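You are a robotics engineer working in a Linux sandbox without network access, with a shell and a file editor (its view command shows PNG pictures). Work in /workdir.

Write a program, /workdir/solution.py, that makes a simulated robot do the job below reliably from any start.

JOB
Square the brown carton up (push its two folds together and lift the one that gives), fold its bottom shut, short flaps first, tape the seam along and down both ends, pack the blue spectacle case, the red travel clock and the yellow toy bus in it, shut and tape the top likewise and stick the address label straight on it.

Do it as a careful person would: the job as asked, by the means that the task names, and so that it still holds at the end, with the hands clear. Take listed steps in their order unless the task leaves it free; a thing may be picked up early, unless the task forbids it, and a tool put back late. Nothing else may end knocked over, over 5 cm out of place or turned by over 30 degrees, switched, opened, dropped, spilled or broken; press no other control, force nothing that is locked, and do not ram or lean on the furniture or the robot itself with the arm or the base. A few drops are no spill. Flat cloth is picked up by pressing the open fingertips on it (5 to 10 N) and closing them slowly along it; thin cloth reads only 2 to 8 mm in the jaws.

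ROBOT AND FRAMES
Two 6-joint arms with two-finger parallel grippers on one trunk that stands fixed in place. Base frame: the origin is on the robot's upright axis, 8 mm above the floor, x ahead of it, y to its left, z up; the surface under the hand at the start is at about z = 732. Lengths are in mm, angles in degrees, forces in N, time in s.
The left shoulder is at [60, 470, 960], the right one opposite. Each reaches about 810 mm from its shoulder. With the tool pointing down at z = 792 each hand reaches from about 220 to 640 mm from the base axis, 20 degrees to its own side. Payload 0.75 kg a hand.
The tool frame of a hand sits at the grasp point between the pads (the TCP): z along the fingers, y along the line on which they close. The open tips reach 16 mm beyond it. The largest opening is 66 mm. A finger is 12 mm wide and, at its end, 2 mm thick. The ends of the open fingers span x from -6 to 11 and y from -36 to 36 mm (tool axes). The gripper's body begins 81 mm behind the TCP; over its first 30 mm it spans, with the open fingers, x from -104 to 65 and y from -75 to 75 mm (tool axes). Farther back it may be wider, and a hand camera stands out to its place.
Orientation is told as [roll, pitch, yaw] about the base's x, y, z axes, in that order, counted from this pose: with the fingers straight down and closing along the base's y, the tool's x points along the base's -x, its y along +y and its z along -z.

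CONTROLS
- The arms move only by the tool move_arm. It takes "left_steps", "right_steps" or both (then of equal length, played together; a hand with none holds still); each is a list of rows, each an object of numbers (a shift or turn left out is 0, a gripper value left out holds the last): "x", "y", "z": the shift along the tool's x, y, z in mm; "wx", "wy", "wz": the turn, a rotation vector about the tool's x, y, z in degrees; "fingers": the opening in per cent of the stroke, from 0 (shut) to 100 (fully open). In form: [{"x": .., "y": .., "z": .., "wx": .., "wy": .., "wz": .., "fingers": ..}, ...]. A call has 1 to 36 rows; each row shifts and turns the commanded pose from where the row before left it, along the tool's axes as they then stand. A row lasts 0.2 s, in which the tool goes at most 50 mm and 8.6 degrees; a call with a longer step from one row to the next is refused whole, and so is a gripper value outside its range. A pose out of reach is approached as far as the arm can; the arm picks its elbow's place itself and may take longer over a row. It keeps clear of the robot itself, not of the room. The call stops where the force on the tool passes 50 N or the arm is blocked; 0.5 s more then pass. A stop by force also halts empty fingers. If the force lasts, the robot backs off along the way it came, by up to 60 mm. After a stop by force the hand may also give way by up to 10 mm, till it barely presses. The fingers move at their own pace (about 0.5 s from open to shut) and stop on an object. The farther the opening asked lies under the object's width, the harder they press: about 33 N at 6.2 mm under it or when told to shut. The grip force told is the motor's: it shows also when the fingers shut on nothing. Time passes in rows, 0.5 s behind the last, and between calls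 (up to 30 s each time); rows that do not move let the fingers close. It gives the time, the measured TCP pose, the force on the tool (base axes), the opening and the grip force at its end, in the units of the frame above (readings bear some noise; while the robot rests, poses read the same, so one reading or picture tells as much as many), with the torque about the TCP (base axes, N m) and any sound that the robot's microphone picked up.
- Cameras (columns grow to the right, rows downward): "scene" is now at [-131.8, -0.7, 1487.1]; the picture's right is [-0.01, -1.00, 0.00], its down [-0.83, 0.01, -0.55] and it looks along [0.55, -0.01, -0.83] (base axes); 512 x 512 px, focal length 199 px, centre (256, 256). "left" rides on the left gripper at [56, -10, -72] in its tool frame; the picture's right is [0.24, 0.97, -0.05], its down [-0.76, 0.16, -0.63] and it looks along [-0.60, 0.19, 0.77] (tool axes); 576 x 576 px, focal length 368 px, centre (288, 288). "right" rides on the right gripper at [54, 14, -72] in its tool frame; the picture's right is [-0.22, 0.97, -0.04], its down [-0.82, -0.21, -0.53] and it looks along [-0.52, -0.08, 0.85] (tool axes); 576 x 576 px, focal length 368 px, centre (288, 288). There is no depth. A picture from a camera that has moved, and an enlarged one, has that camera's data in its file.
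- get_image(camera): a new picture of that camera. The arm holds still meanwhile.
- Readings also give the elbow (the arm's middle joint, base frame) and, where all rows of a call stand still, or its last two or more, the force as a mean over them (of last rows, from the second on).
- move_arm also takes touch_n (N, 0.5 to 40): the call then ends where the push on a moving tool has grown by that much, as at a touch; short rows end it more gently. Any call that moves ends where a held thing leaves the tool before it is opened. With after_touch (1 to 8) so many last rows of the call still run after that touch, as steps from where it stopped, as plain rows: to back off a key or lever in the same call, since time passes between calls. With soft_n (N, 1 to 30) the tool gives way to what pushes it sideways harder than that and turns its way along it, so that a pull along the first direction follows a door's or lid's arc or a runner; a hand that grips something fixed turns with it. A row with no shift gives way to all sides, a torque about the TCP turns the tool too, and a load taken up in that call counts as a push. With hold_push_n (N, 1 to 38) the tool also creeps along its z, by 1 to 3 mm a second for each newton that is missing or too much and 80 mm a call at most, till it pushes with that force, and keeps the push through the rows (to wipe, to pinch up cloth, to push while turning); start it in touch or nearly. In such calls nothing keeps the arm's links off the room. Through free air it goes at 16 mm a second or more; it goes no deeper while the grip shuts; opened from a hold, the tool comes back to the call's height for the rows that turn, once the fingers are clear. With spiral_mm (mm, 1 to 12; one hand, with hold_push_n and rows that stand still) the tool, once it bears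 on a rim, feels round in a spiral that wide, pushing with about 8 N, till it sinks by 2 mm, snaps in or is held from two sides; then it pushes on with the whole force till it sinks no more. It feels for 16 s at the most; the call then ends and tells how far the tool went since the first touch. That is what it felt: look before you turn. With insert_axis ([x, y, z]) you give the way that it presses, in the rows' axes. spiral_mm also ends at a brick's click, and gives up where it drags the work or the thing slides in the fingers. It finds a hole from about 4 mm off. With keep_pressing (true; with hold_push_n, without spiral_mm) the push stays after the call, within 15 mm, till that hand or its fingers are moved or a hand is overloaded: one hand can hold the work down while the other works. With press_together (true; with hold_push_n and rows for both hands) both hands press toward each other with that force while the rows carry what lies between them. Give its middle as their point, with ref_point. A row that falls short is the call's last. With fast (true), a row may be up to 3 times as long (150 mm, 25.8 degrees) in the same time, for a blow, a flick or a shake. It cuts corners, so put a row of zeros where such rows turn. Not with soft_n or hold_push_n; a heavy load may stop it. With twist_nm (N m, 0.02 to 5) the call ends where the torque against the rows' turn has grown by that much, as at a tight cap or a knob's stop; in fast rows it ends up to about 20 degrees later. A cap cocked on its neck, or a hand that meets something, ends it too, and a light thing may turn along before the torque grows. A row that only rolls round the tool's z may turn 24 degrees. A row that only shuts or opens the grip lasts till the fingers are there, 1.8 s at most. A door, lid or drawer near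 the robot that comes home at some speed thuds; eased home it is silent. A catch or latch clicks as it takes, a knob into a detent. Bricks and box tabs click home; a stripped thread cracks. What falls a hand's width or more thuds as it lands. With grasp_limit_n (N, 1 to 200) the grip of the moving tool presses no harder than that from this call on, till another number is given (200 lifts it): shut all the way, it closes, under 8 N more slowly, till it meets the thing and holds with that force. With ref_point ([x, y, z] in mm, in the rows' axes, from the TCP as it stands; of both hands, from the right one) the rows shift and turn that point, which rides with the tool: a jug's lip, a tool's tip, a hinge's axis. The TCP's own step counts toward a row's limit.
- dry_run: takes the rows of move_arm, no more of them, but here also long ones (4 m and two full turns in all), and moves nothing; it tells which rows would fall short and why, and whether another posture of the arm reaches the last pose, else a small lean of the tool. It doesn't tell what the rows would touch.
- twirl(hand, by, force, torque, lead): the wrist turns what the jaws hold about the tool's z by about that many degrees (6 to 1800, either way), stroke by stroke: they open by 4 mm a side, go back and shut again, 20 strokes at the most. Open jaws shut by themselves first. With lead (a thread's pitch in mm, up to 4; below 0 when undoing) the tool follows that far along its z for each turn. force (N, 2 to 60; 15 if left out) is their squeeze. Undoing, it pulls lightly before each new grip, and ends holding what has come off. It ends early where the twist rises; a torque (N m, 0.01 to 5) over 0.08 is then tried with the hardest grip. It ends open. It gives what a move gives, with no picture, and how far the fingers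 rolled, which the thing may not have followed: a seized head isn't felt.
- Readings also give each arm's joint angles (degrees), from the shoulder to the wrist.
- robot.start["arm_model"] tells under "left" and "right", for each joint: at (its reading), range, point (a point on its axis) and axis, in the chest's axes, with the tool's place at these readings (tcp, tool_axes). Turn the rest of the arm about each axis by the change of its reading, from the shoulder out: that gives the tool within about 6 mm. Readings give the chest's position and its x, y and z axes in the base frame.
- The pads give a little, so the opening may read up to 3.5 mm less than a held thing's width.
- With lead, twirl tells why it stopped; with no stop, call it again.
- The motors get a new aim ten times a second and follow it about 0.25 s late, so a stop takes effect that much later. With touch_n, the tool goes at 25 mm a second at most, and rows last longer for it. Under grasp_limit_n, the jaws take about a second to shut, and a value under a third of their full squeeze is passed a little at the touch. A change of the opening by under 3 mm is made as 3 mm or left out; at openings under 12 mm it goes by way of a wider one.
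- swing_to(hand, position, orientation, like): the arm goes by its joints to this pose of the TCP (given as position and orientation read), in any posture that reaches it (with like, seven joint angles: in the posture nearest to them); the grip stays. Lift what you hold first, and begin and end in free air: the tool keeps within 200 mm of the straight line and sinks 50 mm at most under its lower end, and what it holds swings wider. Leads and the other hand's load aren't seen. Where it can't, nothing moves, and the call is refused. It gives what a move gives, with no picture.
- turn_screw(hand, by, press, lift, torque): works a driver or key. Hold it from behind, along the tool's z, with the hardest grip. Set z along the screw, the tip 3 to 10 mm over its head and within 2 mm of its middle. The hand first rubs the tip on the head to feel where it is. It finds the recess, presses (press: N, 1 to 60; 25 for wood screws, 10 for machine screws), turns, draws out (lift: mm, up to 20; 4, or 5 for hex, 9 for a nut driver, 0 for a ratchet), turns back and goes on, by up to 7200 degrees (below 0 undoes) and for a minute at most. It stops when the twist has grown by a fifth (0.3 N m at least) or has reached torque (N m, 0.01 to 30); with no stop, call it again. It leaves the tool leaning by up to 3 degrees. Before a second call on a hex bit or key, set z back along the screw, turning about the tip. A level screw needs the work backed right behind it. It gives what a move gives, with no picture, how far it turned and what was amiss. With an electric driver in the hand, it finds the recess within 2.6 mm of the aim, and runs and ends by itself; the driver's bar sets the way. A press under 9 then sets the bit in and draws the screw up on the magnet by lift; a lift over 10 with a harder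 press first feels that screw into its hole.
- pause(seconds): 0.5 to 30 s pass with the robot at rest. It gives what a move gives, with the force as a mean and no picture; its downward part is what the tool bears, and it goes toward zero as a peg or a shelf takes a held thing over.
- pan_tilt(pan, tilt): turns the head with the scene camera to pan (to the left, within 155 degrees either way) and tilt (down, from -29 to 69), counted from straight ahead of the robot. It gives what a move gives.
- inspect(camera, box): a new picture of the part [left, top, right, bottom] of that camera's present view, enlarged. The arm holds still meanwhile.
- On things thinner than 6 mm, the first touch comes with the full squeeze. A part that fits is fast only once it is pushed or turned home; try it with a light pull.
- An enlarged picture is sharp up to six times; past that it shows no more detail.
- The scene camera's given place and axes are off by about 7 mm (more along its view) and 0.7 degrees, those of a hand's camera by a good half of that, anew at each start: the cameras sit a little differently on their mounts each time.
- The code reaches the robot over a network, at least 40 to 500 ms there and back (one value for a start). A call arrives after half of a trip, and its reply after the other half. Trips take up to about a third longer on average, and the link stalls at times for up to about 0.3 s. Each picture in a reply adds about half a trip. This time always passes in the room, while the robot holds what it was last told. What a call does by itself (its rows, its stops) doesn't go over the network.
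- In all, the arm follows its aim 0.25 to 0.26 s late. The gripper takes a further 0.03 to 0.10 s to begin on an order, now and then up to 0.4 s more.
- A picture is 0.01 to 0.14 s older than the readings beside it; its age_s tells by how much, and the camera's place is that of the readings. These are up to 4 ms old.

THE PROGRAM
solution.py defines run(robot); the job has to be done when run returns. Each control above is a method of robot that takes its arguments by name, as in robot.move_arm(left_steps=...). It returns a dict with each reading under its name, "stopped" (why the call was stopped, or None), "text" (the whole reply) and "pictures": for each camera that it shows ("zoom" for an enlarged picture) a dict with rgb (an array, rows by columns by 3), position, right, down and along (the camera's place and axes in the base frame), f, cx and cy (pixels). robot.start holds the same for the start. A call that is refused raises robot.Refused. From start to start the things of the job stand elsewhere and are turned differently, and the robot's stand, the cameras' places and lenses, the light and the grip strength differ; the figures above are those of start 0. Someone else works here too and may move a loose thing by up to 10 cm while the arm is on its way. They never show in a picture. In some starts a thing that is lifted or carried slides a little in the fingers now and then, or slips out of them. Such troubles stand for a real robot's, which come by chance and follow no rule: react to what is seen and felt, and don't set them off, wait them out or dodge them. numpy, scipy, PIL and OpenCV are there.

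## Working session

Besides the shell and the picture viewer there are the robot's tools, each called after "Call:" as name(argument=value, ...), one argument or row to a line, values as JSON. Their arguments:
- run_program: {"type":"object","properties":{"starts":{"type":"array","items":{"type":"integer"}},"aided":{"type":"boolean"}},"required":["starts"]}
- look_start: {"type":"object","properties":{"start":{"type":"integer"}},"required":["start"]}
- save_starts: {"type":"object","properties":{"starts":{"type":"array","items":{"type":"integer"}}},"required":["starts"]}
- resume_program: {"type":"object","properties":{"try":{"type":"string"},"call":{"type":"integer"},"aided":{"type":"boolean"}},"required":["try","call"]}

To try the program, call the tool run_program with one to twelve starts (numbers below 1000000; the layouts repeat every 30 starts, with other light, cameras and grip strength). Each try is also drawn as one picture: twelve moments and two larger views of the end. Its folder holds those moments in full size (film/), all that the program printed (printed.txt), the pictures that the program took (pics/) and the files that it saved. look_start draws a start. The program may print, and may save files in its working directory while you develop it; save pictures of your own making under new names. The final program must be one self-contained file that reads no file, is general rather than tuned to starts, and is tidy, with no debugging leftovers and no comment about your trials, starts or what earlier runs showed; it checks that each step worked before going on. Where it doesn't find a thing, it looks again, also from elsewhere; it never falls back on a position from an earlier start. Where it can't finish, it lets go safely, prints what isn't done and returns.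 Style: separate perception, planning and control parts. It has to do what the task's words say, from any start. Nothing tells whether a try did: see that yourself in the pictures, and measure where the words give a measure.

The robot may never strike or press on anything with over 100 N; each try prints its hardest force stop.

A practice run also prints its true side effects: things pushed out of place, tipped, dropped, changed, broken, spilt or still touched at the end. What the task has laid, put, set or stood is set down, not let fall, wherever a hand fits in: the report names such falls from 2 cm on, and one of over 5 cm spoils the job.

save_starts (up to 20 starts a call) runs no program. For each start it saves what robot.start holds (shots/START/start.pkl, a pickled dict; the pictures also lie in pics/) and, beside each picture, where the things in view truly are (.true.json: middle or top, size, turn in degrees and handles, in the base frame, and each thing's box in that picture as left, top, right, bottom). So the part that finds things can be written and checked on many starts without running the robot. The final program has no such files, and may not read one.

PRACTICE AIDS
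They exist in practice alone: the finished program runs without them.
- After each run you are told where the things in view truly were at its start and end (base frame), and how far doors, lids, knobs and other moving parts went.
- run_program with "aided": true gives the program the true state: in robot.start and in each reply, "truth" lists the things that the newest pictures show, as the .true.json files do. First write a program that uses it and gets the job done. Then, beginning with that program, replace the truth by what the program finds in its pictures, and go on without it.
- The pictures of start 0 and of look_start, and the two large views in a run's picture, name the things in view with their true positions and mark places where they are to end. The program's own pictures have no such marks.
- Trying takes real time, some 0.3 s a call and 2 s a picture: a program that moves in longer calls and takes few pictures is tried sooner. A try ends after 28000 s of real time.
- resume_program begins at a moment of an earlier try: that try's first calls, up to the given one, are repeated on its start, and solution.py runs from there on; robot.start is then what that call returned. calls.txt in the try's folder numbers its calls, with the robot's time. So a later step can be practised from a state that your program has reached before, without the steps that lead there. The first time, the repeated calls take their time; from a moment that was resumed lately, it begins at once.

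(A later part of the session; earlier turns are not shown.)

```bash
cd /workdir/dev; cat > t11.py <<'E'
import sys; S=int(sys.argv[1]); sys.argv=['x','square_up','21']
from sim import *
j=make(S); sc=j.scene; boxes=sc.boxes(ITEMS); R=[]
for b in sites(sc.table):
    c=Carton.standing(b,0.0)
    if least(functools.partial(closing_slacks,sc,boxes=boxes))(c)>0: R.append((min(closing_slacks(sc,c,boxes)),f0([*b.p[:2],b.yaw]),f1(list(closing_slacks(sc,c,boxes))),round(plan_squeeze(c,boxes,180).slack,2)))
print(len(R))
import collections; seen=collections.Counter()
for r in sorted(R,reverse=True):
    seen[r[1][2]]+=1
    if seen[r[1][2]]<=3: print(*r[1:])
print(seen)
E
python3 t11.py 11
```

```text
162
[365, -170, -39] [0.9, 1.2, 2.1, 1.5, 1.7, 1.0, 1.0] 0.0
[365, -170, -44] [0.9, 1.4, 2.0, 1.9, 1.9, 1.0, 1.0] 0.0
[365, -170, -34] [0.9, 0.9, 1.9, 0.9, 2.3, 1.0, 1.0] 0.0
[365, -170, -49] [0.9, 1.6, 1.9, 1.0, 0.9, 1.0, 1.0] 0.0
[380, -170, -44] [1.2, 1.0, 2.1, 1.7, 1.3, 0.9, 1.0] 0.0
[365, -150, -49] [0.8, 1.2, 1.9, 2.1, 1.8, 1.0, 1.0] 0.0
[365, -150, -44] [0.8, 1.0, 2.0, 1.8, 1.8, 1.0, 1.0] 0.0
[380, -50, -34] [0.8, 0.8, 2.2, 2.8, 3.2, 0.8, 1.0] 0.0
[365, -130, -54] [0.8, 1.1, 1.3, 2.8, 1.6, 1.0, 1.0] 0.0
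[365, -130, -49] [0.7, 0.8, 1.7, 2.8, 1.8, 1.0, 1.0] 0.0
[380, -170, -39] [1.2, 0.7, 2.0, 1.2, 1.2, 1.0, 1.0] 0.0
[365, -110, -59] [0.7, 1.0, 0.8, 2.4, 1.4, 1.0, 1.0] 0.09
[350, -170, -34] [0.7, 1.3, 2.0, 1.1, 2.7, 1.0, 1.0] 0.0
[380, -50, -39] [0.7, 0.6, 2.0, 2.5, 3.6, 0.8, 1.0] 0.0
[365, -150, -54] [0.8, 1.4, 1.5, 2.2, 0.6, 1.0, 1.0] 0.0
[350, -150, -29] [0.6, 0.6, 1.8, 1.6, 2.7, 1.0, 1.0] 0.0
[365, -70, -29] [0.6, 0.9, 2.0, 3.3, 2.6, 1.0, 1.0] 0.0
[365, -110, -54] [0.7, 0.6, 1.1, 2.5, 1.7, 1.0, 1.0] 0.0
[350, -130, -29] [0.5, 0.5, 1.9, 1.7, 2.6, 1.0, 1.0] 0.0
[380, -110, -59] [1.0, 0.7, 0.9, 2.5, 0.5, 1.0, 1.0] 0.37
[350, -130, -59] [0.5, 1.8, 0.9, 2.6, 1.1, 1.0, 1.0] 0.0
Counter({-44: 32, -39: 30, -34: 25, -49: 25, -29: 23, -54: 17, -59: 10})
```

```bash
cd /workdir/dev; python3 - <<'E'
from sub import *
sub('j_','(46, 42, 55, 70)','(46, 42, 55, 36, 30, 70)')
E
python3 t11.py 11 | head -5; OMP_NUM_THREADS=1 python3 sim.py square_up: 11,9,21,3,15,18 | cut -c1-200
```

```text
162
[365, -170, -39] [0.9, 1.2, 2.1, 1.5, 1.7, 1.0, 1.0] 1.0
[365, -170, -44] [0.9, 1.4, 2.0, 1.9, 1.9, 1.0, 1.0] 1.0
[365, -170, -34] [0.9, 0.9, 1.9, 0.9, 2.3, 1.0, 1.0] 1.0
[365, -170, -49] [0.9, 1.6, 1.9, 1.0, 0.9, 1.0, 1.0] 1.0
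11 15s sim850 [365, -90, -49]   
9 48s sim894 [335, -230, -44]   
21 20s sim885 [350, -130, -49]   
3 21s sim864 [365, -170, -44]   
15 26s sim857 [335, -150, -44]   
18 38s sim966 [415, -230, -44]   
```

```bash
cd /workdir/dev; cat > ../src/y_main.py <<'E'
class Job(Labelling):
    """The steps of the job in their order."""

    STEPS = [('get_ready', 'finding the things'),
             ('square_up', 'squaring the carton up'),
             ('stand_up', 'standing it up'),
             ('shut_bottom', 'folding its bottom shut'),
             ('tape_bottom', 'taping the bottom'),
             ('turn_over', 'turning it over'),
             ('spread_flaps', 'spreading its top flaps'),
             ('pack', 'packing the spectacle case, the toy bus and the travel clock'),
             ('shut_top', 'folding the top shut'),
             ('tape_top', 'taping the top'),
             ('stick_label', 'sticking the address label on')]

    def shut_bottom(self):
        self.fold_short_flaps()
        self.fold_long_flaps()

    shut_top = shut_bottom
    tape_top = tape_bottom = Taping.tape_seam

    def lower_loads(self):
        for side in list(self.held):
            arm = self.arms[side]
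            self.rig.move(step=5, touch_n=8, **{side: arm.aim.shifted((self.scene.table - arm.tip[2]) * UP)})
            self.release(side, min(arm.width + 12, WIDEST))
            self.withdraw(side, 80)

    def let_go(self):
        """Put down what the hands hold and take them clear, as far as that can be done."""
        parking = [functools.partial(self.park, side) for side in SIDES]
        for action in [self.back_off, self.put_gun_down, self.lower_loads, self.back_off, *parking]:
            with contextlib.suppress(Trouble, self.rig.robot.Refused):
                action()


def run(robot):
    job = Job(robot)
    for done, (step, _) in enumerate(Job.STEPS):
        try:
            getattr(job, step)()
        except (Trouble, robot.Refused) as trouble:
            if done:
                job.let_go()
            print(f'Stopped, since {trouble}. Not done: ' + '; '.join(text for _, text in Job.STEPS[done:]) + '.')
            return
    print('The parcel is packed, taped and labelled.')
E
head -22 ../src/a_geom.py; grep -n '\.option' ../src/[n-r]_*.py | cut -c8-170
```

```text
"""Make up a flat carton, tape its bottom, pack three things, tape its top and label it.

The file has five parts: geometry, the robot's model, perception, planning and control.
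The steps of the job come last. Lengths are in mm, angles in degrees, forces in N.
"""
import copy
import functools
import itertools
import re
from collections import namedtuple

import cv2
import numpy as np
from scipy.optimize import least_squares
from scipy.spatial.transform import Rotation

# ======================================================================================
# Geometry
# ======================================================================================

EX, EY, UP = np.eye(3)

n_hands.py:101:                self.travel(side, plan.option[0], WIDEST)
n_hands.py:193:            moved, way = plan.option
n_hands.py:210:        grasp, place = plan.option
n_hands.py:247:        pose, first = plan.option[0], 8 if self.rig.calibration.touches else 28
p_job.py:21:            other_hand = [box for pose in plans[side].option or [] for box in hand_boxes(pose)]
p_job.py:28:        self.drag({side: plan.option for side, plan in plans.items()})
p_job.py:106:        carton = plan_bending_place(self.scene, carton, grips['right'], self.scene.boxes()).option or carton
p_job.py:118:        grips = plan_opening(planned, self.scene.boxes()).option
q_job.py:22:        near, grasp, lifted, above, down = plan_lift_by_flap(carton, site.base, scene.boxes()).option
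q_job.py:44:        first, *between, last = plan_carrying(carton, site, self.scene.boxes()).option
q_job.py:88:        ways = planner(carton, self.scene.boxes()).option
r_job.py:32:            grasp, goal = plan.option
r_job.py:38:        moved, way = pull.option
r_job.py:48:        way = plan_toppling(scene, gun).option
r_job.py:71:            self.take_gun(plan.option)
r_job.py:85:            self.travel('right', halt.option)
r_job.py:94:            self.lay_gun(plan.option[1])
r_job.py:116:        above, down = planner(self.scene.carton, self.scene.boxes()).option
r_job.py:166:        self.travel('left', *plan_seam_hold(carton, scene.boxes()).option[0][:2])
r_job.py:186:            self.travel('right', plan.option, WIDEST)
r_job.py:211:        thing, lean = plan.option
r_job.py:245:        grip = plan_label(self.scene, self.settle(labelling_slacks), self.scene.boxes()).option
r_job.py:286:        axes = plan_smoothing(carton, self.scene.boxes()).option
```

```bash
cd /workdir/dev; python3 - <<'E'
from sub import *
sub('a_','import copy\n','import contextlib\nimport copy\n')
sub('h_','''        return bool(self.slack > 0)
''','''        return bool(self.slack > 0)

    @property
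    def needed(self):
        """The option, where the job cannot go on without one."""
        if not self:
            raise Trouble('there is no room for the hands')
        return self.option
''')
sub('p_','self.scene.boxes()).option\n        self.travel_both','self.scene.boxes()).needed\n        self.travel_both')
sub('q_','.option','.needed',0)
sub('q_','''        if not ways:
            raise Trouble('the flaps are out of reach')
''','')
sub('r_','self.scene.boxes()).option','self.scene.boxes()).needed',0)
sub('r_','scene.boxes()).option[0][:2]','scene.boxes()).needed[0][:2]')
sub('r_','''        if axes is None:
            raise Trouble('the label is out of the right hand\\'s reach')
''','')
E
cd ..; cp -r src tmp/src_ctx11a; python3 build.py : ; cat dev/l.sh
```

```text
#!/bin/bash
# l.sh RUNGLOB [from-checkpoint]
for d in /workdir/runs/$1; do echo "## $(basename $d)"; if [ -n "$2" ] && grep -q "== $2 done" $d/log.txt; then sed -n "/== $2 done/,\$p" $d/log.txt; else cat $d/log.txt; fi | grep -v '^    \|^Traceback' | sed 's/view look_at_carton<_look2/view/; s/\.0\([],  ]\)/\1/g; s/, /,/g' | cut -c1-200; done
```

Call:
run_program(
  starts=[0,3,6,22,11,21],
  aided=true,
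)

```text
start 0: the program ran to its end; ended at 181 s after 82 calls; force stops 0; side effects: none; picture: runs/077_start0/film.png
truly, at the start (base frame, mm): brown carton middle [372.0, -144.0, 733.0], turned -93.0 degrees; blue spectacle case middle [333.0, 194.0, 751.0], turned -2.0 degrees; brown carton inside top [327.0, -141.0, 805.0], turned -93.0 degrees; red travel clock middle [341.0, 298.0, 744.0], turned -43.0 degrees; yellow toy bus middle [354.0, 102.0, 752.0], turned -39.0 degrees; address label middle [507.0, 48.0, 807.0], turned -120.0 degrees; brown carton left bottom flap middle [292.0, -104.0, 740.0], turned to 0.0 degrees (shut 90.0, open 0.0); brown carton front bottom flap middle [286.0, -139.0, 733.0], turned to 0.0 degrees (shut 90.0, open 0.0); label feeder middle [529.0, 35.0, 769.0], turned -120.0 degrees; brown carton left wall middle [374.0, -109.0, 740.0], turned to 2.0 degrees (shut 90.0, open 0.0); brown carton back bottom flap middle [277.0, -278.0, 742.0], turned to 0.0 degrees (shut 90.0, open 0.0); brown carton left top flap middle [456.0, -113.0, 740.0], turned to 0.0 degrees (shut 90.0, open 0.0); brown carton back wall middle [363.0, -283.0, 742.0], turned to 178.0 degrees (shut 90.0, open 0.0); brown carton front top flap middle [458.0, -149.0, 733.0], turned to 0.0 degrees (shut 90.0, open 0.0); brown carton back top flap middle [450.0, -288.0, 742.0], turned to 0.0 degrees (shut 90.0, open 0.0)
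truly, at the end (base frame, mm): brown carton middle [345.0, -204.0, 733.0], turned -106.0 degrees; blue spectacle case middle [333.0, 194.0, 751.0], turned -2.0 degrees; red travel clock middle [341.0, 298.0, 744.0], turned -43.0 degrees; yellow toy bus middle [354.0, 102.0, 752.0], turned -39.0 degrees; address label middle [507.0, 48.0, 807.0], turned -120.0 degrees; brown carton right wall middle [313.0, -317.0, 804.0], turned to 80.7 degrees (shut 90.0, open 0.0); brown carton right top flap middle [392.0, -340.0, 804.0], turned to -0.0 degrees (shut 90.0, open 0.0); brown carton right bottom flap middle [233.0, -295.0, 804.0], turned to -0.0 degrees (shut 90.0, open 0.0); red tape gun middle [409.0, -514.0, 761.0], turned 10.0 degrees; brown carton back wall middle [338.0, -225.0, 875.0], turned to 99.3 degrees (shut 90.0, open 0.0); brown carton back top flap middle [422.0, -248.0, 875.0], turned to 0.0 degrees (shut 90.0, open 0.0); brown carton back bottom flap middle [255.0, -202.0, 875.0], turned to 0.0 degrees (shut 90.0, open 0.0)
truly, parts that move: brown carton left bottom flap turns from 90 (shut) to 0 (open) degrees: 0 at the start, 0 to 0 on the way, 0 at the end; brown carton front bottom flap turns from 90 (shut) to 0 (open) degrees: 0 at the start, 0 to 0 on the way, 0 at the end; brown carton left wall turns from 90 (shut) to 0 (open) degrees: 2 at the start, 2 to 135 on the way, 80.7 at the end; brown carton back bottom flap turns from 90 (shut) to 0 (open) degrees: 0 at the start, 0 to 0 on the way, 0 at the end; brown carton left top flap turns from 90 (shut) to 0 (open) degrees: 0 at the start, 0 to 0 on the way, 0 at the end; brown carton back wall turns from 90 (shut) to 0 (open) degrees: 178 at the start, 45 to 178 on the way, 99.3 at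 the end; brown carton front top flap turns from 90 (shut) to 0 (open) degrees: 0 at the start, 0 to 0 on the way, 0 at the end; brown carton back top flap turns from 90 (shut) to 0 (open) degrees: 0 at the start, 0 to 0 on the way, 0 at the end
FAILED stand_up #82 PicklingError("Can't pickle <class '<run_path>.Carton'>: import of module '<run_path>' failed")

start 3: the program ran to its end; ended at 271 s after 118 calls; force stops 0; side effects: none; picture: runs/077_start3/film.png
truly, at the start (base frame, mm): blue spectacle case middle [415.0, 109.0, 754.0], turned -143.0 degrees; brown carton inside top [321.0, -287.0, 811.0], turned -88.0 degrees; red travel clock middle [542.0, 88.0, 750.0], turned -95.0 degrees; yellow toy bus middle [378.0, -53.0, 759.0], turned 178.0 degrees; address label middle [586.0, -107.0, 812.0], turned -79.0 degrees; brown carton back top flap middle [457.0, -422.0, 748.0], turned to 0.0 degrees (shut 90.0, open 0.0); brown carton back wall middle [370.0, -425.0, 748.0], turned to 178.0 degrees (shut 90.0, open 0.0); brown carton front top flap middle [452.0, -283.0, 739.0], turned to 0.0 degrees (shut 90.0, open 0.0); brown carton left top flap middle [447.0, -248.0, 745.0], turned to 0.0 degrees (shut 90.0, open 0.0); brown carton left wall middle [364.0, -251.0, 745.0], turned to 2.0 degrees (shut 90.0, open 0.0); brown carton back bottom flap middle [284.0, -429.0, 748.0], turned to 0.0 degrees (shut 90.0, open 0.0); brown carton front bottom flap middle [279.0, -289.0, 739.0], turned to 0.0 degrees (shut 90.0, open 0.0); brown carton left bottom flap middle [282.0, -253.0, 745.0], turned to 0.0 degrees (shut 90.0, open 0.0); parcel leaflet middle [726.0, -440.0, 870.0], turned -102.0 degrees; red tape gun middle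 [347.0, -689.0, 766.0], turned 48.0 degrees; label feeder middle [612.0, -102.0, 775.0], turned -79.0 degrees
truly, at the end (base frame, mm): brown carton middle [344.0, -243.0, 739.0], turned -91.0 degrees; blue spectacle case middle [415.0, 109.0, 754.0], turned -143.0 degrees; red travel clock middle [542.0, 88.0, 750.0], turned -95.0 degrees; yellow toy bus middle [409.0, 247.0, 759.0], turned 178.0 degrees; address label middle [586.0, -107.0, 812.0], turned -79.0 degrees; brown carton right bottom flap middle [261.0, -360.0, 810.0], turned to -0.0 degrees (shut 90.0, open 0.0); brown carton back bottom flap middle [258.0, -264.0, 881.0], turned to 0.0 degrees (shut 90.0, open 0.0); brown carton right wall middle [343.0, -361.0, 810.0], turned to 80.7 degrees (shut 90.0, open 0.0); brown carton back wall middle [344.0, -265.0, 881.0], turned to 99.3 degrees (shut 90.0, open 0.0); brown carton right top flap middle [426.0, -361.0, 810.0], turned to -0.0 degrees (shut 90.0, open 0.0); red tape gun middle [347.0, -689.0, 766.0], turned 48.0 degrees; brown carton back top flap middle [431.0, -266.0, 881.0], turned to 0.0 degrees (shut 90.0, open 0.0)
truly, parts that move: brown carton back top flap turns from 90 (shut) to 0 (open) degrees: 0 at the start, 0 to 0 on the way, 0 at the end; brown carton back wall turns from 90 (shut) to 0 (open) degrees: 178 at the start, 45 to 178 on the way, 99.3 at the end; brown carton front top flap turns from 90 (shut) to 0 (open) degrees: 0 at the start, 0 to 0 on the way, 0 at the end; brown carton left top flap turns from 90 (shut) to 0 (open) degrees: 0 at the start, 0 to 0 on the way, 0 at the end; brown carton left wall turns from 90 (shut) to 0 (open) degrees: 2 at the start, 2 to 135 on the way, 80.7 at the end; brown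 carton back bottom flap turns from 90 (shut) to 0 (open) degrees: 0 at the start, 0 to 0 on the way, 0 at the end; brown carton front bottom flap turns from 90 (shut) to 0 (open) degrees: 0 at the start, 0 to 0 on the way, 0 at the end; brown carton left bottom flap turns from 90 (shut) to 0 (open) degrees: 0 at the start, 0 to 0 on the way, 0 at the end
Once more, since the folds do not give.
FAILED stand_up #118 PicklingError("Can't pickle <class '<run_path>.Carton'>: import of module '<run_path>' failed")

start 6: the program ran to its end; ended at 197 s after 84 calls; force stops 0; side effects: none; picture: runs/077_start6/film.png
truly, at the start (base frame, mm): brown carton middle [453.0, -69.0, 736.0], turned -77.0 degrees; blue spectacle case middle [570.0, 219.0, 751.0], turned 59.0 degrees; brown carton inside top [409.0, -79.0, 807.0], turned -77.0 degrees; red travel clock middle [398.0, 332.0, 747.0], turned -32.0 degrees; yellow toy bus middle [454.0, 198.0, 753.0], turned -152.0 degrees; address label middle [596.0, 51.0, 809.0], turned -87.0 degrees; brown carton left bottom flap middle [364.0, -53.0, 742.0], turned to 0.0 degrees (shut 90.0, open 0.0); brown carton front bottom flap middle [368.0, -88.0, 736.0], turned to 0.0 degrees (shut 90.0, open 0.0); brown carton left wall middle [445.0, -35.0, 742.0], turned to 2.0 degrees (shut 90.0, open 0.0); brown carton back bottom flap middle [399.0, -225.0, 744.0], turned to 0.0 degrees (shut 90.0, open 0.0); brown carton back wall middle [483.0, -206.0, 744.0], turned to 178.0 degrees (shut 90.0, open 0.0); brown carton left top flap middle [525.0, -17.0, 742.0], turned to 0.0 degrees (shut 90.0, open 0.0); brown carton front top flap middle [537.0, -50.0, 736.0], turned to 0.0 degrees (shut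 90.0, open 0.0); brown carton back top flap middle [568.0, -187.0, 744.0], turned to 0.0 degrees (shut 90.0, open 0.0); label feeder middle [622.0, 53.0, 771.0], turned -87.0 degrees
truly, at the end (base frame, mm): brown carton middle [430.0, -74.0, 736.0], turned -81.0 degrees; blue spectacle case middle [570.0, 219.0, 751.0], turned 59.0 degrees; red travel clock middle [398.0, 332.0, 747.0], turned -32.0 degrees; yellow toy bus middle [454.0, 198.0, 753.0], turned -152.0 degrees; address label middle [596.0, 51.0, 809.0], turned -87.0 degrees
truly, parts that move: brown carton left bottom flap turns from 90 (shut) to 0 (open) degrees: 0 at the start, 0 to 0 on the way, -0 at the end; brown carton front bottom flap turns from 90 (shut) to 0 (open) degrees: 0 at the start, 0 to 0.6 on the way, 0.6 at the end; brown carton left wall turns from 90 (shut) to 0 (open) degrees: 2 at the start, 2 to 135 on the way, 82 at the end; brown carton back bottom flap turns from 90 (shut) to 0 (open) degrees: 0 at the start, 0 to 0 on the way, 0 at the end; brown carton back wall turns from 90 (shut) to 0 (open) degrees: 178 at the start, 45 to 178 on the way, 98 at the end; brown carton left top flap turns from 90 (shut) to 0 (open) degrees: 0 at the start, 0 to 0.1 on the way, 0.1 at the end; brown carton front top flap turns from 90 (shut) to 0 (open) degrees: 0 at the start, 0 to 1.4 on the way, 1.3 at the end; brown carton back top flap turns from 90 (shut) to 0 (open) degrees: 0 at the start, 0 to 0 on the way, 0 at the end
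FAILED stand_up #84 PicklingError("Can't pickle <class '<run_path>.Carton'>: import of module '<run_path>' failed")

start 22: the program ran to its end; ended at 247 s after 105 calls; force stops 0; side effects: none; picture: runs/077_start22/film.png
truly, at the start (base frame, mm): brown carton middle [442.0, -37.0, 741.0], turned -98.0 degrees; blue spectacle case middle [206.0, 353.0, 757.0], turned 89.0 degrees; brown carton inside top [398.0, -31.0, 813.0], turned -98.0 degrees; red travel clock middle [299.0, 363.0, 752.0], turned 169.0 degrees; yellow toy bus middle [257.0, 120.0, 760.0], turned 8.0 degrees; address label middle [486.0, 161.0, 815.0], turned -65.0 degrees; red tape gun middle [445.0, -460.0, 768.0], turned 57.0 degrees; label feeder middle [510.0, 172.0, 777.0], turned -65.0 degrees; brown carton left bottom flap middle [366.0, 9.0, 747.0], turned to 0.0 degrees (shut 90.0, open 0.0); brown carton right wall middle [418.0, -210.0, 744.0], turned to 2.0 degrees (shut 90.0, open 0.0); brown carton left wall middle [447.0, -2.0, 747.0], turned to 2.0 degrees (shut 90.0, open 0.0); brown carton right top flap middle [500.0, -222.0, 744.0], turned to -0.0 degrees (shut 90.0, open 0.0); brown carton front bottom flap middle [357.0, -25.0, 741.0], turned to 0.0 degrees (shut 90.0, open 0.0); brown carton back wall middle [423.0, -175.0, 750.0], turned to 178.0 degrees (shut 90.0, open 0.0); brown carton back top flap middle [508.0, -187.0, 750.0], turned to 0.0 degrees (shut 90.0, open 0.0); brown carton back bottom flap middle [337.0, -163.0, 750.0], turned to 0.0 degrees (shut 90.0, open 0.0)
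truly, at the end (base frame, mm): brown carton middle [392.0, -104.0, 741.0], turned -95.0 degrees; blue spectacle case middle [206.0, 353.0, 757.0], turned 89.0 degrees; red travel clock middle [299.0, 363.0, 752.0], turned 169.0 degrees; yellow toy bus middle [257.0, 120.0, 760.0], turned 8.0 degrees; address label middle [486.0, 161.0, 815.0], turned -65.0 degrees; red tape gun middle [445.0, -460.0, 768.0], turned 57.0 degrees; brown carton right bottom flap middle [300.0, -214.0, 812.0], turned to -0.0 degrees (shut 90.0, open 0.0)
truly, parts that move: brown carton left bottom flap turns from 90 (shut) to 0 (open) degrees: 0 at the start, 0 to 0 on the way, 0 at the end; brown carton right wall turns from 90 (shut) to 0 (open) degrees: 2 at the start, 2 to 135 on the way, 81.4 at the end; brown carton left wall turns from 90 (shut) to 0 (open) degrees: 2 at the start, 2 to 135 on the way, 81.4 at the end; brown carton right top flap turns from 90 (shut) to 0 (open) degrees: -0 at the start, -0 to -0 on the way, -0 at the end; brown carton front bottom flap turns from 90 (shut) to 0 (open) degrees: 0 at the start, 0 to 0.6 on the way, 0.5 at the end; brown carton back wall turns from 90 (shut) to 0 (open) degrees: 178 at the start, 45 to 178 on the way, 98.6 at the end; brown carton back top flap turns from 90 (shut) to 0 (open) degrees: 0 at the start, 0 to 0 on the way, 0 at the end; brown carton back bottom flap turns from 90 (shut) to 0 (open) degrees: 0 at the start, 0 to 0 on the way, 0 at the end
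FAILED stand_up #105 PicklingError("Can't pickle <class '<run_path>.Carton'>: import of module '<run_path>' failed")

start 11: the program ran to its end; ended at 281 s after 99 calls; force stops 0; side effects: none; picture: runs/077_start11/film.png
truly, at the start (base frame, mm): blue spectacle case middle [360.0, 38.0, 749.0], turned -116.0 degrees; brown carton inside top [264.0, -326.0, 804.0], turned -103.0 degrees; red travel clock middle [484.0, 68.0, 744.0], turned 122.0 degrees; yellow toy bus middle [398.0, -114.0, 750.0], turned 6.0 degrees; address label middle [559.0, -119.0, 806.0], turned -128.0 degrees; brown carton back top flap middle [360.0, -492.0, 741.0], turned to 0.0 degrees (shut 90.0, open 0.0); brown carton back wall middle [275.0, -473.0, 741.0], turned to 178.0 degrees (shut 90.0, open 0.0); brown carton front top flap middle [391.0, -356.0, 732.0], turned to 0.0 degrees (shut 90.0, open 0.0); brown carton left top flap middle [396.0, -321.0, 739.0], turned to 0.0 degrees (shut 90.0, open 0.0); brown carton left bottom flap middle [235.0, -283.0, 739.0], turned to 0.0 degrees (shut 90.0, open 0.0); brown carton left wall middle [315.0, -302.0, 739.0], turned to 2.0 degrees (shut 90.0, open 0.0); brown carton back bottom flap middle [191.0, -453.0, 741.0], turned to 0.0 degrees (shut 90.0, open 0.0); label feeder middle [579.0, -134.0, 768.0], turned -128.0 degrees; red tape gun middle [381.0, -772.0, 759.0], turned 2.0 degrees
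truly, at the end (base frame, mm): brown carton middle [307.0, -312.0, 732.0], turned -103.0 degrees; blue spectacle case middle [360.0, 38.0, 749.0], turned -116.0 degrees; brown carton inside top [263.0, -302.0, 804.0], turned -103.0 degrees; red travel clock middle [484.0, 68.0, 744.0], turned 122.0 degrees; yellow toy bus middle [412.0, 172.0, 750.0], turned 7.0 degrees; address label middle [559.0, -119.0, 806.0], turned -128.0 degrees; brown carton left wall middle [315.0, -278.0, 739.0], turned to 2.0 degrees (shut 90.0, open 0.0); brown carton left bottom flap middle [235.0, -259.0, 739.0], turned to 0.0 degrees (shut 90.0, open 0.0); brown carton left top flap middle [395.0, -297.0, 739.0], turned to 0.0 degrees (shut 90.0, open 0.0); brown carton front bottom flap middle [223.0, -293.0, 732.0], turned to 0.0 degrees (shut 90.0, open 0.0); brown carton front top flap middle [391.0, -332.0, 732.0], turned to 0.0 degrees (shut 90.0, open 0.0); label feeder middle [579.0, -134.0, 768.0], turned -128.0 degrees; brown carton back wall middle [275.0, -449.0, 741.0], turned to 178.0 degrees (shut 90.0, open 0.0); brown carton back bottom flap middle [191.0, -429.0, 741.0], turned to 0.0 degrees (shut 90.0, open 0.0); brown carton back top flap middle [359.0, -468.0, 741.0], turned to 0.0 degrees (shut 90.0, open 0.0)
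truly, parts that move: brown carton back top flap turns from 90 (shut) to 0 (open) degrees: 0 at the start, 0 to 0 on the way, 0 at the end; brown carton back wall turns from 90 (shut) to 0 (open) degrees: 178 at the start, 178 to 178 on the way, 178 at the end; brown carton front top flap turns from 90 (shut) to 0 (open) degrees: 0 at the start, 0 to 0 on the way, 0 at the end; brown carton left top flap turns from 90 (shut) to 0 (open) degrees: 0 at the start, 0 to 0 on the way, 0 at the end; brown carton left bottom flap turns from 90 (shut) to 0 (open) degrees: 0 at the start, 0 to 0 on the way, 0 at the end; brown carton left wall turns from 90 (shut) to 0 (open) degrees: 2 at the start, 2 to 2 on the way, 2 at the end; brown carton back bottom flap turns from 90 (shut) to 0 (open) degrees: 0 at the start, 0 to 0 on the way, 0 at the end; brown carton front bottom flap turns from 90 (shut) to 0 (open) degrees: 0 at the start, 0 to 0 on the way, 0 at the end
Once more, since the toy bus had to be pulled nearer.
FAILED square_up #99 Trouble('the flat carton is out of reach')

start 21: the program ran to its end; ended at 313 s after 143 calls; force stops 0; side effects: none; picture: runs/077_start21/film.png
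truly, at the start (base frame, mm): brown carton middle [355.0, -214.0, 750.0], turned -102.0 degrees; blue spectacle case middle [334.0, 212.0, 767.0], turned 177.0 degrees; brown carton inside top [311.0, -204.0, 821.0], turned -102.0 degrees; red travel clock middle [407.0, 109.0, 762.0], turned 96.0 degrees; yellow toy bus middle [313.0, -32.0, 770.0], turned -117.0 degrees; address label middle [508.0, -74.0, 823.0], turned -108.0 degrees; label feeder middle [533.0, -81.0, 785.0], turned -108.0 degrees; brown carton back top flap middle [409.0, -369.0, 759.0], turned to 0.0 degrees (shut 90.0, open 0.0); brown carton back wall middle [325.0, -350.0, 759.0], turned to 178.0 degrees (shut 90.0, open 0.0); brown carton left bottom flap middle [282.0, -162.0, 756.0], turned to 0.0 degrees (shut 90.0, open 0.0); brown carton front top flap middle [439.0, -232.0, 750.0], turned to 0.0 degrees (shut 90.0, open 0.0); brown carton left top flap middle [443.0, -197.0, 756.0], turned to 0.0 degrees (shut 90.0, open 0.0); brown carton left wall middle [362.0, -179.0, 756.0], turned to 2.0 degrees (shut 90.0, open 0.0); brown carton back bottom flap middle [241.0, -332.0, 759.0], turned to 0.0 degrees (shut 90.0, open 0.0); brown carton front bottom flap middle [270.0, -195.0, 750.0], turned to 0.0 degrees (shut 90.0, open 0.0); parcel leaflet middle [585.0, -498.0, 881.0], turned -103.0 degrees
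truly, at the end (base frame, mm): brown carton middle [355.0, -214.0, 750.0], turned -102.0 degrees; blue spectacle case middle [334.0, 212.0, 767.0], turned 177.0 degrees; brown carton inside top [311.0, -204.0, 821.0], turned -102.0 degrees; red travel clock middle [407.0, 109.0, 762.0], turned 96.0 degrees; yellow toy bus middle [413.0, -43.0, 770.0], turned -117.0 degrees; address label middle [508.0, -74.0, 823.0], turned -108.0 degrees; label feeder middle [533.0, -82.0, 785.0], turned -108.0 degrees; brown carton left wall middle [362.0, -179.0, 756.0], turned to 2.0 degrees (shut 90.0, open 0.0); brown carton left top flap middle [443.0, -197.0, 756.0], turned to 0.0 degrees (shut 90.0, open 0.0); brown carton left bottom flap middle [282.0, -162.0, 756.0], turned to 0.0 degrees (shut 90.0, open 0.0); brown carton front top flap middle [439.0, -232.0, 750.0], turned to 0.0 degrees (shut 90.0, open 0.0); brown carton front bottom flap middle [270.0, -195.0, 750.0], turned to 0.0 degrees (shut 90.0, open 0.0); red tape gun middle [268.0, -591.0, 777.0], turned 12.0 degrees; brown carton back wall middle [325.0, -350.0, 759.0], turned to 178.0 degrees (shut 90.0, open 0.0); brown carton back top flap middle [409.0, -369.0, 759.0], turned to 0.0 degrees (shut 90.0, open 0.0); brown carton back bottom flap middle [241.0, -332.0, 759.0], turned to 0.0 degrees (shut 90.0, open 0.0)
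truly, parts that move: brown carton back top flap turns from 90 (shut) to 0 (open) degrees: 0 at the start, 0 to 0 on the way, 0 at the end; brown carton back wall turns from 90 (shut) to 0 (open) degrees: 178 at the start, 178 to 178 on the way, 178 at the end; brown carton left bottom flap turns from 90 (shut) to 0 (open) degrees: 0 at the start, 0 to 0 on the way, 0 at the end; brown carton front top flap turns from 90 (shut) to 0 (open) degrees: 0 at the start, 0 to 0 on the way, 0 at the end; brown carton left top flap turns from 90 (shut) to 0 (open) degrees: 0 at the start, 0 to 0 on the way, 0 at the end; brown carton left wall turns from 90 (shut) to 0 (open) degrees: 2 at the start, 2 to 2 on the way, 2 at the end; brown carton back bottom flap turns from 90 (shut) to 0 (open) degrees: 0 at the start, 0 to 0 on the way, 0 at the end; brown carton front bottom flap turns from 90 (shut) to 0 (open) degrees: 0 at the start, 0 to 0 on the way, 0 at the end
Once more, since the left hand has missed or lost what it was to hold.
Once more, since a finger came down on the toy bus.
Once more, since a finger came down on the toy bus.
Once more, since a finger came down on the toy bus.
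Once more, since a finger came down on the toy bus.
Once more, since a finger came down on the toy bus.
Once more, since a finger came down on the toy bus.
Once more, since a finger came down on the toy bus.
Once more, since a finger came down on the toy bus.
Once more, since a finger came down on the toy bus.
Once more, since a finger came down on the toy bus.
FAILED square_up #143 Trouble('a finger came down on the toy bus')
```

```bash
cd /workdir/dev; python3 - <<'E'
from sub import *
sub('z_',"+[k],open(","+[{n:v for n,v in k.items() if n!='shapes'}],open(")
E
python3 upd.py; bash s.sh '077_start11' get_ready | tail -22 | cut -c1-150; bash s.sh '077_start21' get_ready | head -32 | cut -c1-130; cd ..; ls runs/077_start21/*.png | sed 's/.*\///' | tr '\n' ' '
```

```text
real [0, 3, 6, 11, 12, 21, 22]
fits [np.float64(1.16)]
found toy bus ([410,175,750],-172,np.float64(1.16))
#86 t=202 view [307,-336,732] -103 0
  carton q=0.24 len=2147 [307,-336,733] yaw -103.1 corner 2 [0,0,0,0]
room [34,89,13]
#88 drag R [304,-356,746] sf[-3,-3,-6] F[-11,-6,32] w0
#89 drag R [310,-297,745] sf[4,0,-6] F[-2,0,1] w0
#90 drag R [312,-298,770] sf[2,1,-6] F[1,0,-2] w0
#91 t=224 view [307,-312,732] -103 0
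#92 t=224 view   
  carton q=0.20 len=2698 [298,-80,733] yaw -99.9 corner 92 [0,0,0,0]
room [57,-126,10]
#95 drag R [295,-103,740] sf[-1,0,0] F[0,-1,1] w0
#96 drag R [313,-151,733] sf[13,-41,7] F[-7,16,11] w0
#97 drag R [329,-184,742] sf[-3,-8,23] F[0,1,-1] w0
#98 t=273 view [307,-312,732] -103 0
#99 t=273 view   
  carton q=0.26 len=2882 [382,31,733] yaw -101 corner 7.5 [0,0,0,0]
room [-5,-237,11]
<run_path>.Trouble: the flat carton is out of reach

PRINT FAILED square_up #99 Trouble('the flat carton is out of reach')
## 077_start21
== get_ready done #56 t=96
#57 t=96 view [355,-214,750] -102 0
  carton q=0.36 len=3277 [354,-216,748] yaw -102.5 corner 3 [0,0,0,0]
#58 t=96 view [355,-214,750] -102 0
  carton q=0.36 len=3297 [355,-217,748] yaw -102.5 corner 2 [0,0,0,0]
room [-15,29,12] bus
#59 t=96 view look<look_for [355,-214,750] -102 0
fits [np.float64(1.16)]
found toy bus ([313,-35,766],-117,np.float64(1.16))
#61 t=120 view is_gone<straddle [355,-214,750] -102 0
there 0.54 281
#62 straddle L [309,-38,766] sf[5,2,0] F[0,0,1] w66
#63 grasp L [309,-38,765] sf[5,2,1] F[-1,1,0] w0
#64 release L [309,-38,765] sf[5,2,1] F[0,1,1] w0
#65 release L [307,-34,762] sf[7,-1,5] F[-2,3,2] w66
PRINT Once more,since the left hand has missed or lost what it was to hold.
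#67 t=134 view look<look_for [355,-214,750] -102 0
fits [np.float64(1.22)]
found toy bus ([413,-46,766],-117,np.float64(1.22))
#68 t=134 view look<look_for [355,-214,750] -102 0
fits [np.float64(1.26)]
found toy bus ([412,-45,766],-116,np.float64(1.26))
#69 t=134 view look<look_for [355,-214,750] -102 0
fits [np.float64(1.22)]
found toy bus ([412,-46,766],-117,np.float64(1.22))
#71 t=142 view is_gone<straddle [355,-214,750] -102 0
there 0.56 312
#72 !! move_arm stopped in row 6 (left hand): the force on the tool changed by as much as was asked; the commanded pose now lies o
#72 straddle L [412,-52,806] sf[0,0,0] F[-4,5,6] w65
#73 withdraw L [416,-54,905] sf[-4,2,-19] F[0,-1,-2] w66
PRINT Once more,since a finger came down on the toy bus.
film.png p006_survey.png p007_genexpr.png p008_genexpr.png p011_raw.png p014_raw.png p017_raw.png p020_raw.png p023_raw.png p054_survey.png p055_genexpr.png p056_genexpr.png p057_look_at_carton.png p058_look_at_carton.png p059_look.png p061_is_gone.png p067_look.png p068_look.png p069_look.png p071_is_gone.png p076_look.png p078_is_gone.png p083_look.png p085_is_gone.png p090_look.png p092_is_gone.png p097_look.png p099_is_gone.png p104_look.png p106_is_gone.png p111_look.png p113_is_gone.png p118_look.png p120_is_gone.png p125_look.png p127_is_gone.png p132_look.png p134_is_gone.png p139_look.png p141_is_gone.png 
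```

```bash
cd /workdir; python3 dev/mont.py 4 400 runs/077_start21/p069_look.png runs/077_start21/p071_is_gone.png runs/077_start11/p091*.png runs/077_start11/p092*.png; sed -n '/def panels/,$p' src/f_carton.py | grep -v '^$'; sed -n '/^def plan_aside/,/^def plan_pull/p' src/i_plan_steps.py
```

```text
    def panels(self):
        """For each wall: itself, its free flap and its other flap."""
        panels = []
        for k, (angle, half) in enumerate(zip(self.flaps, HALF_WALLS)):
            wall, side = self.wall(k), half[0] - 3
            panels += [Box(wall, -half - BOARD * EY, half),
                       Box(wall @ Pose(half * UP, rot_x(-angle)), vec(-side, -BOARD, 0), vec(side, 0, FLAP)),
                       Box(wall @ Pose(-half * UP, rot_x(self.under)), vec(-side, -BOARD, -FLAP), vec(side, 0, 0))]
        return panels
    def solids(self):
        return [panel.corners() for panel in self.panels()]
    @property
    def box(self):
        corners = self.base.local(np.vstack(self.solids()))
        return Box(self.base, corners.min(0), corners.max(0))
    @property
    def middle(self):
        return self.tube.p
    def outline(self):
        """Points along the edges of the board."""
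        return self.base.at(carton_outline(self.lying, round(self.corner), tuple(np.round(self.flaps)), self.under))
    @property
    def shut(self):
        return self.flaps.min() > 85
    def lines(self, picture, spacing=14):
        """The edges that the camera can see: of the board or, on a shut carton, of its outline and the tape."""
        panels = self.panels()
        if self.shut:
            tape = self.rim.at(box_corners((-END, -TAPE_WIDTH / 2, BOARD), (END, TAPE_WIDTH / 2, BOARD)))
            return Lines.joined([silhouettes(picture, [solid], spacing) for solid in (tape, np.vstack(self.solids()))])
        sides, top, bottom = [(0, 1), (2, 3), (4, 5), (6, 7)], [(1, 5), (3, 7)], [(0, 4), (2, 6)]
        pairs = itertools.cycle((sides[:3] + top + bottom, sides + top, sides + bottom))
        ends = np.vstack([panel.corners()[np.array(pair)] for panel, pair in zip(panels, pairs)])
        lines = Lines.between(ends[:, 0], ends[:, 1], spacing)
        return lines.where(~Blocks(panels).hide(picture.camera.p, lines.points))
    def tumbled(self):
        """The ways in which the empty carton may come to rest."""
        foot, under = upright(*self.middle[:2], self.base.p[2], self.base.yaw), 90.0 if self.shut else self.under
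        standing = Carton(foot, False, self.corner, np.zeros(4), under)
        lying = [standing._replace(base=foot @ upright(0, 0, 0, turn) @ upright(-LENGTH / 2, 0, 0, 0), lying=True)
                 for turn in (0, 180)]
        return [standing, *lying, Carton.standing(foot, 0.0, under)] if under else [standing, lying[0]]
    def changed(self, values):
        """The carton shifted in x and y, turned, sheared and with its flaps bent by so much."""
        base = Pose(self.base.p + (*values[:2], 0), rot_z(values[2]) @ self.base.R)
        return self._replace(base=base, corner=max(self.corner + values[3], FLAT), flaps=self.flaps + values[4:])
@functools.lru_cache(maxsize=None)
def carton_outline(*shape):
    points = np.vstack([edge_points(solid, 40) for solid in Carton(upright(0, 0, 0, 0), *shape).solids()])
    return points[np.unique(np.round(points / 12), axis=0, return_index=True)[1]]
def match_carton(edges, guess, reach, turn, shear, bend):
    """The carton that best matches a picture, within so much of a guess."""
    def judge(values, level):
        lines = guess.changed(values).lines(edges.picture)
        return edges.total(lines.counted_once(edges.picture) if bend or guess.lying else lines, level)
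    shifts, found = area(np.zeros(3), reach, reach, 7), []
    shears = [change for change in steps(shear, 5) if FLAT - 5 < guess.corner + change < 105]
    for yaw, corner in grid(steps(turn, 4), shears):
        lines = guess.changed(vec(0, 0, yaw, corner, 0, 0, 0, 0)).lines(edges.picture, 28)
        scores = edges.total(lines.counted_once(edges.picture) if guess.lying else lines, 0, shifts)
        found += [(scores[k], *shifts[k, :2], yaw, corner) for k in np.argsort(-scores)[:3]]
    fits = []
    for start in distinct(found, reach / 10, 3 if bend else 6):
        values = vec(*start, 0, 0, 0, 0)
        for move, angle in zip(np.eye(8)[4:], guess.flaps):
            bends = [change for change in steps(bend, 4) if not change or -50 < angle + change < 104]
            values = max(values + np.outer(bends, move), key=lambda trial: judge(trial, 0))
        fits.append(climb(judge, values, (4, 4, 2, 3 * (shear > 0), *[4 * (bend > 0)] * 4)))
    return guess.changed(max(fits, key=lambda fit: fit[1])[0])
def plan_aside(scene, thing):
    """A grasp for the left hand, and a free place for the item well away from the work."""
    grasp = plan_item_grasp(scene, thing)
    if not grasp:
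        return grasp
    room = Room('left', scene.boxes(but=[thing.kind]) + [scene.carton.box, scene.top(12)])

    def slacks(moved):
        yield from resting_slacks(scene, moved, 25)
        yield room.slack(from_above(moved.pose @ grasp.option))
        yield max(room.slack(from_above(alike.pose @ item_grasp(thing, 25))) for alike in moved.turns())

    places = sorted(scene.places((380, 300), 200, 25), key=lambda place: norm(place[:2] - (360, 330)))
    moved = best_of((thing._replace(pose=upright(*place, thing.pose.yaw + turn))
                     for place in places for turn in either_way(60, 30)), least(slacks))
    return moved and Choice((grasp.option, moved.option.pose), min(grasp.slack, moved.slack))


def plan_pull(scene, thing, side='left', graspable=None):
```

View /workdir/tmp/m.png

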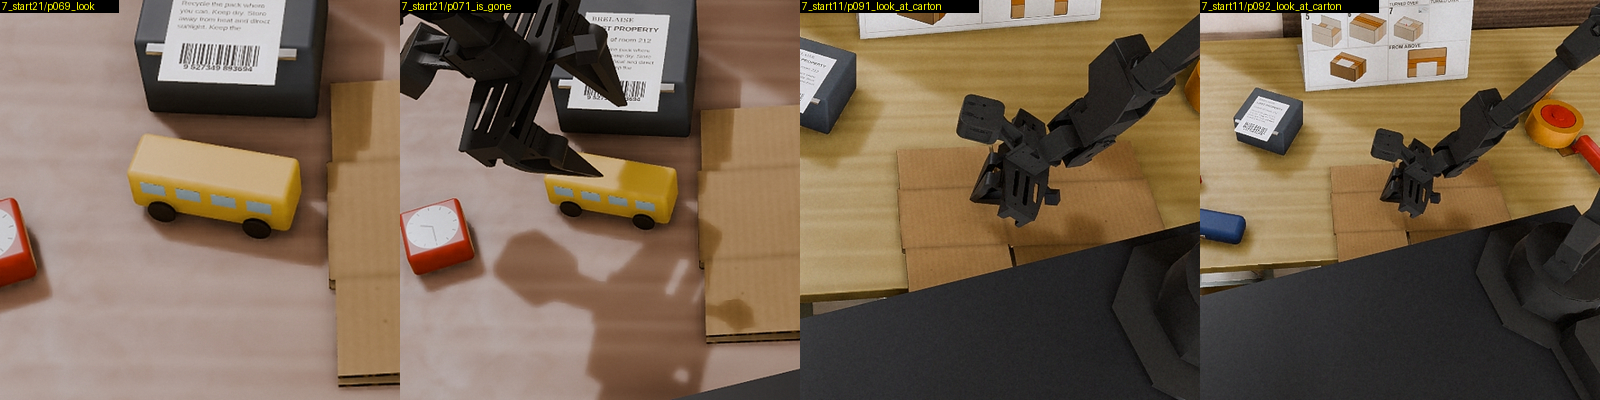

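```bash
cd /workdir/dev; grep 'straddle L' ../runs/077_start21/log.txt | head -6; grep -o 'stopped in row [0-9]*' ../runs/077_start21/log.txt | tr '\n' ' '; python3 - <<'E'
from cp import *
j=load_job('077_start21',70); sc=j.scene; a=j.arms['left']; t=sc.things[BUS]; g=plan_item_grasp(sc,t); pose=t.pose@g.option
print(g.slack,f0(a.inverse(pose)),f1(pose.R[:,2]),f0(sc.things[LABEL].pose.p),sc.things[LABEL].pose.yaw)
room=Room('left',sc.fixtures())
for h in range(65,-1,-8): print(h,f0(pose.at(TIP)[2]+h),f0(room.gaps(a.inverse(pose.shifted(h*UP)))[1:3]),end='; ')
E
cat > carttest.py <<'E'
from cp import *
import time
def C(x): return Carton(Pose(*x[0]),*x[1:])
def one(f):
    run=f.split('/')[-2]; n=int(os.path.basename(f)[1:4]); g,c,k=pickle.load(open(f,'rb')); g=C(g)
    if (sys.argv[1]=='lying')!=g.lying: return
    if os.path.exists(f'/workdir/runs/{run}/p{n-1:03d}_look_at_carton.png') and not os.path.exists(f'/workdir/runs/{run}/p{n-1:03d}.fit'): n-=1
    p=load_pic(f'/workdir/runs/{run}/p{n:03d}_look_at_carton.png'); j=load_job(run,'get_ready'); T=p.d['truth'].get('brown carton'); out=f'{run[1:3]}_{run[9:]} {n}'
    for grain in (0,1):
        e=Edges(p,g.middle); e.ignore(j.scene._paper(p,g.middle))
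        if grain: e.ignore_grain()
        r=match_carton(e,g,119,32,k.get('shear',10),0 if g.shut else k.get('bend',0)); q=e.quality(r.lines(p))[0]
        far=max(e.quality(match_carton(e,g._replace(base=g.base.shifted(vec(0,s,0))),30,32,0,0).lines(p))[0] for s in (-170,170))
        out+=f' | q{q:.2f}/{far:.2f} c{r.corner:.0f} '+(f"e{norm((r.panels()[0].corners().mean(0)-T['centre'])[:2]):.0f}" if T else '')+(' '+str(f0(r.flaps)).replace(' ','') if k.get('bend',0)>20 else '')
    if T: out+=' T '+' '.join(f"{t['now']:.0f}" for nme,t in sorted(p.d['truth'].items()) if 'left wall' in nme or (k.get('bend',0)>20 and 'flap' in nme and ('top' in nme)==bool(g.under)))
    return out
import multiprocessing as mp
for o in mp.Pool(2).imap(one,[f for a in sys.argv[2:] for f in sorted(glob.glob(f'/workdir/runs/{a}.fit'))]):
    if o: print(o)
E
echo; OMP_NUM_THREADS=1 python3 carttest.py lying '077*/*'
```

```text
#62 straddle L [309,-38,766] sf[5,2,0] F[0,0,1] w66
#72 straddle L [412,-52,806] sf[0,0,0] F[-4,5,6] w65
#79 straddle L [406,-54,799] sf[0,0,0] F[0,-2,2] w66
#86 straddle L [412,-52,806] sf[0,0,0] F[-4,4,6] w65
#93 straddle L [411,-53,806] sf[0,0,0] F[-3,4,6] w65
#100 straddle L [411,-53,804] sf[0,0,0] F[-3,4,6] w65
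stopped in row 6 stopped in row 7 stopped in row 7 stopped in row 6 stopped in row 7 stopped in row 6 stopped in row 6 stopped in row 7 stopped in row 6 stopped in row 7 stopped in row 7 0.2871433083024044 [47, 56, 59, 33, 49, 89] [-0.1, -0.5, -0.9] [508, -76, 746] -17.599999999999998
65 831 [31, 15]; 57 823 [27, 8]; 49 815 [23, 6]; 41 807 [19, 1]; 33 799 [16, -1]; 25 791 [11, -4]; 17 783 [8, 0]; 9 775 [4, -1]; 1 767 [2, 3]; 
77_0 63 | q0.35/0.19 c4 e4 | q0.31/0.15 c4 e4 T 
77_0 64 | q0.33/0.19 c2 e3 | q0.29/0.15 c2 e3 T 
77_0 67 | q0.34/0.20 c2 e3 | q0.30/0.17 c2 e3 T 2
77_0 79 | q0.36/0.15 c80 e4 | q0.34/0.12 c80 e4 T 81multiprocessing.pool.RemoteTraceback: 
"""
Traceback (most recent call last):
  File "/workdir/dev/carttest.py", line 5, in one
    run=f.split('/')[-2]; n=int(os.path.basename(f)[1:4]); g,c,k=pickle.load(open(f,'rb')); g=C(g)
                                                                 ~~~~~~~~~~~^^^^^^^^^^^^^^
EOFError: Ran out of input
"""

The above exception was the direct cause of the following exception:

Traceback (most recent call last):
  File "/workdir/dev/carttest.py", line 18, in <module>
    for o in mp.Pool(2).imap(one,[f for a in sys.argv[2:] for f in sorted(glob.glob(f'/workdir/runs/{a}.fit'))]):
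             ~~~~~~~~~~~~~~~^^^^^^^^^^^^^^^^^^^^^^^^^^^^^^^^^^^^^^^^^^^^^^^^^^^^^^^^^^^^^^^^^^^^^^^^^^^^^^^^^^^^
EOFError: Ran out of input
```

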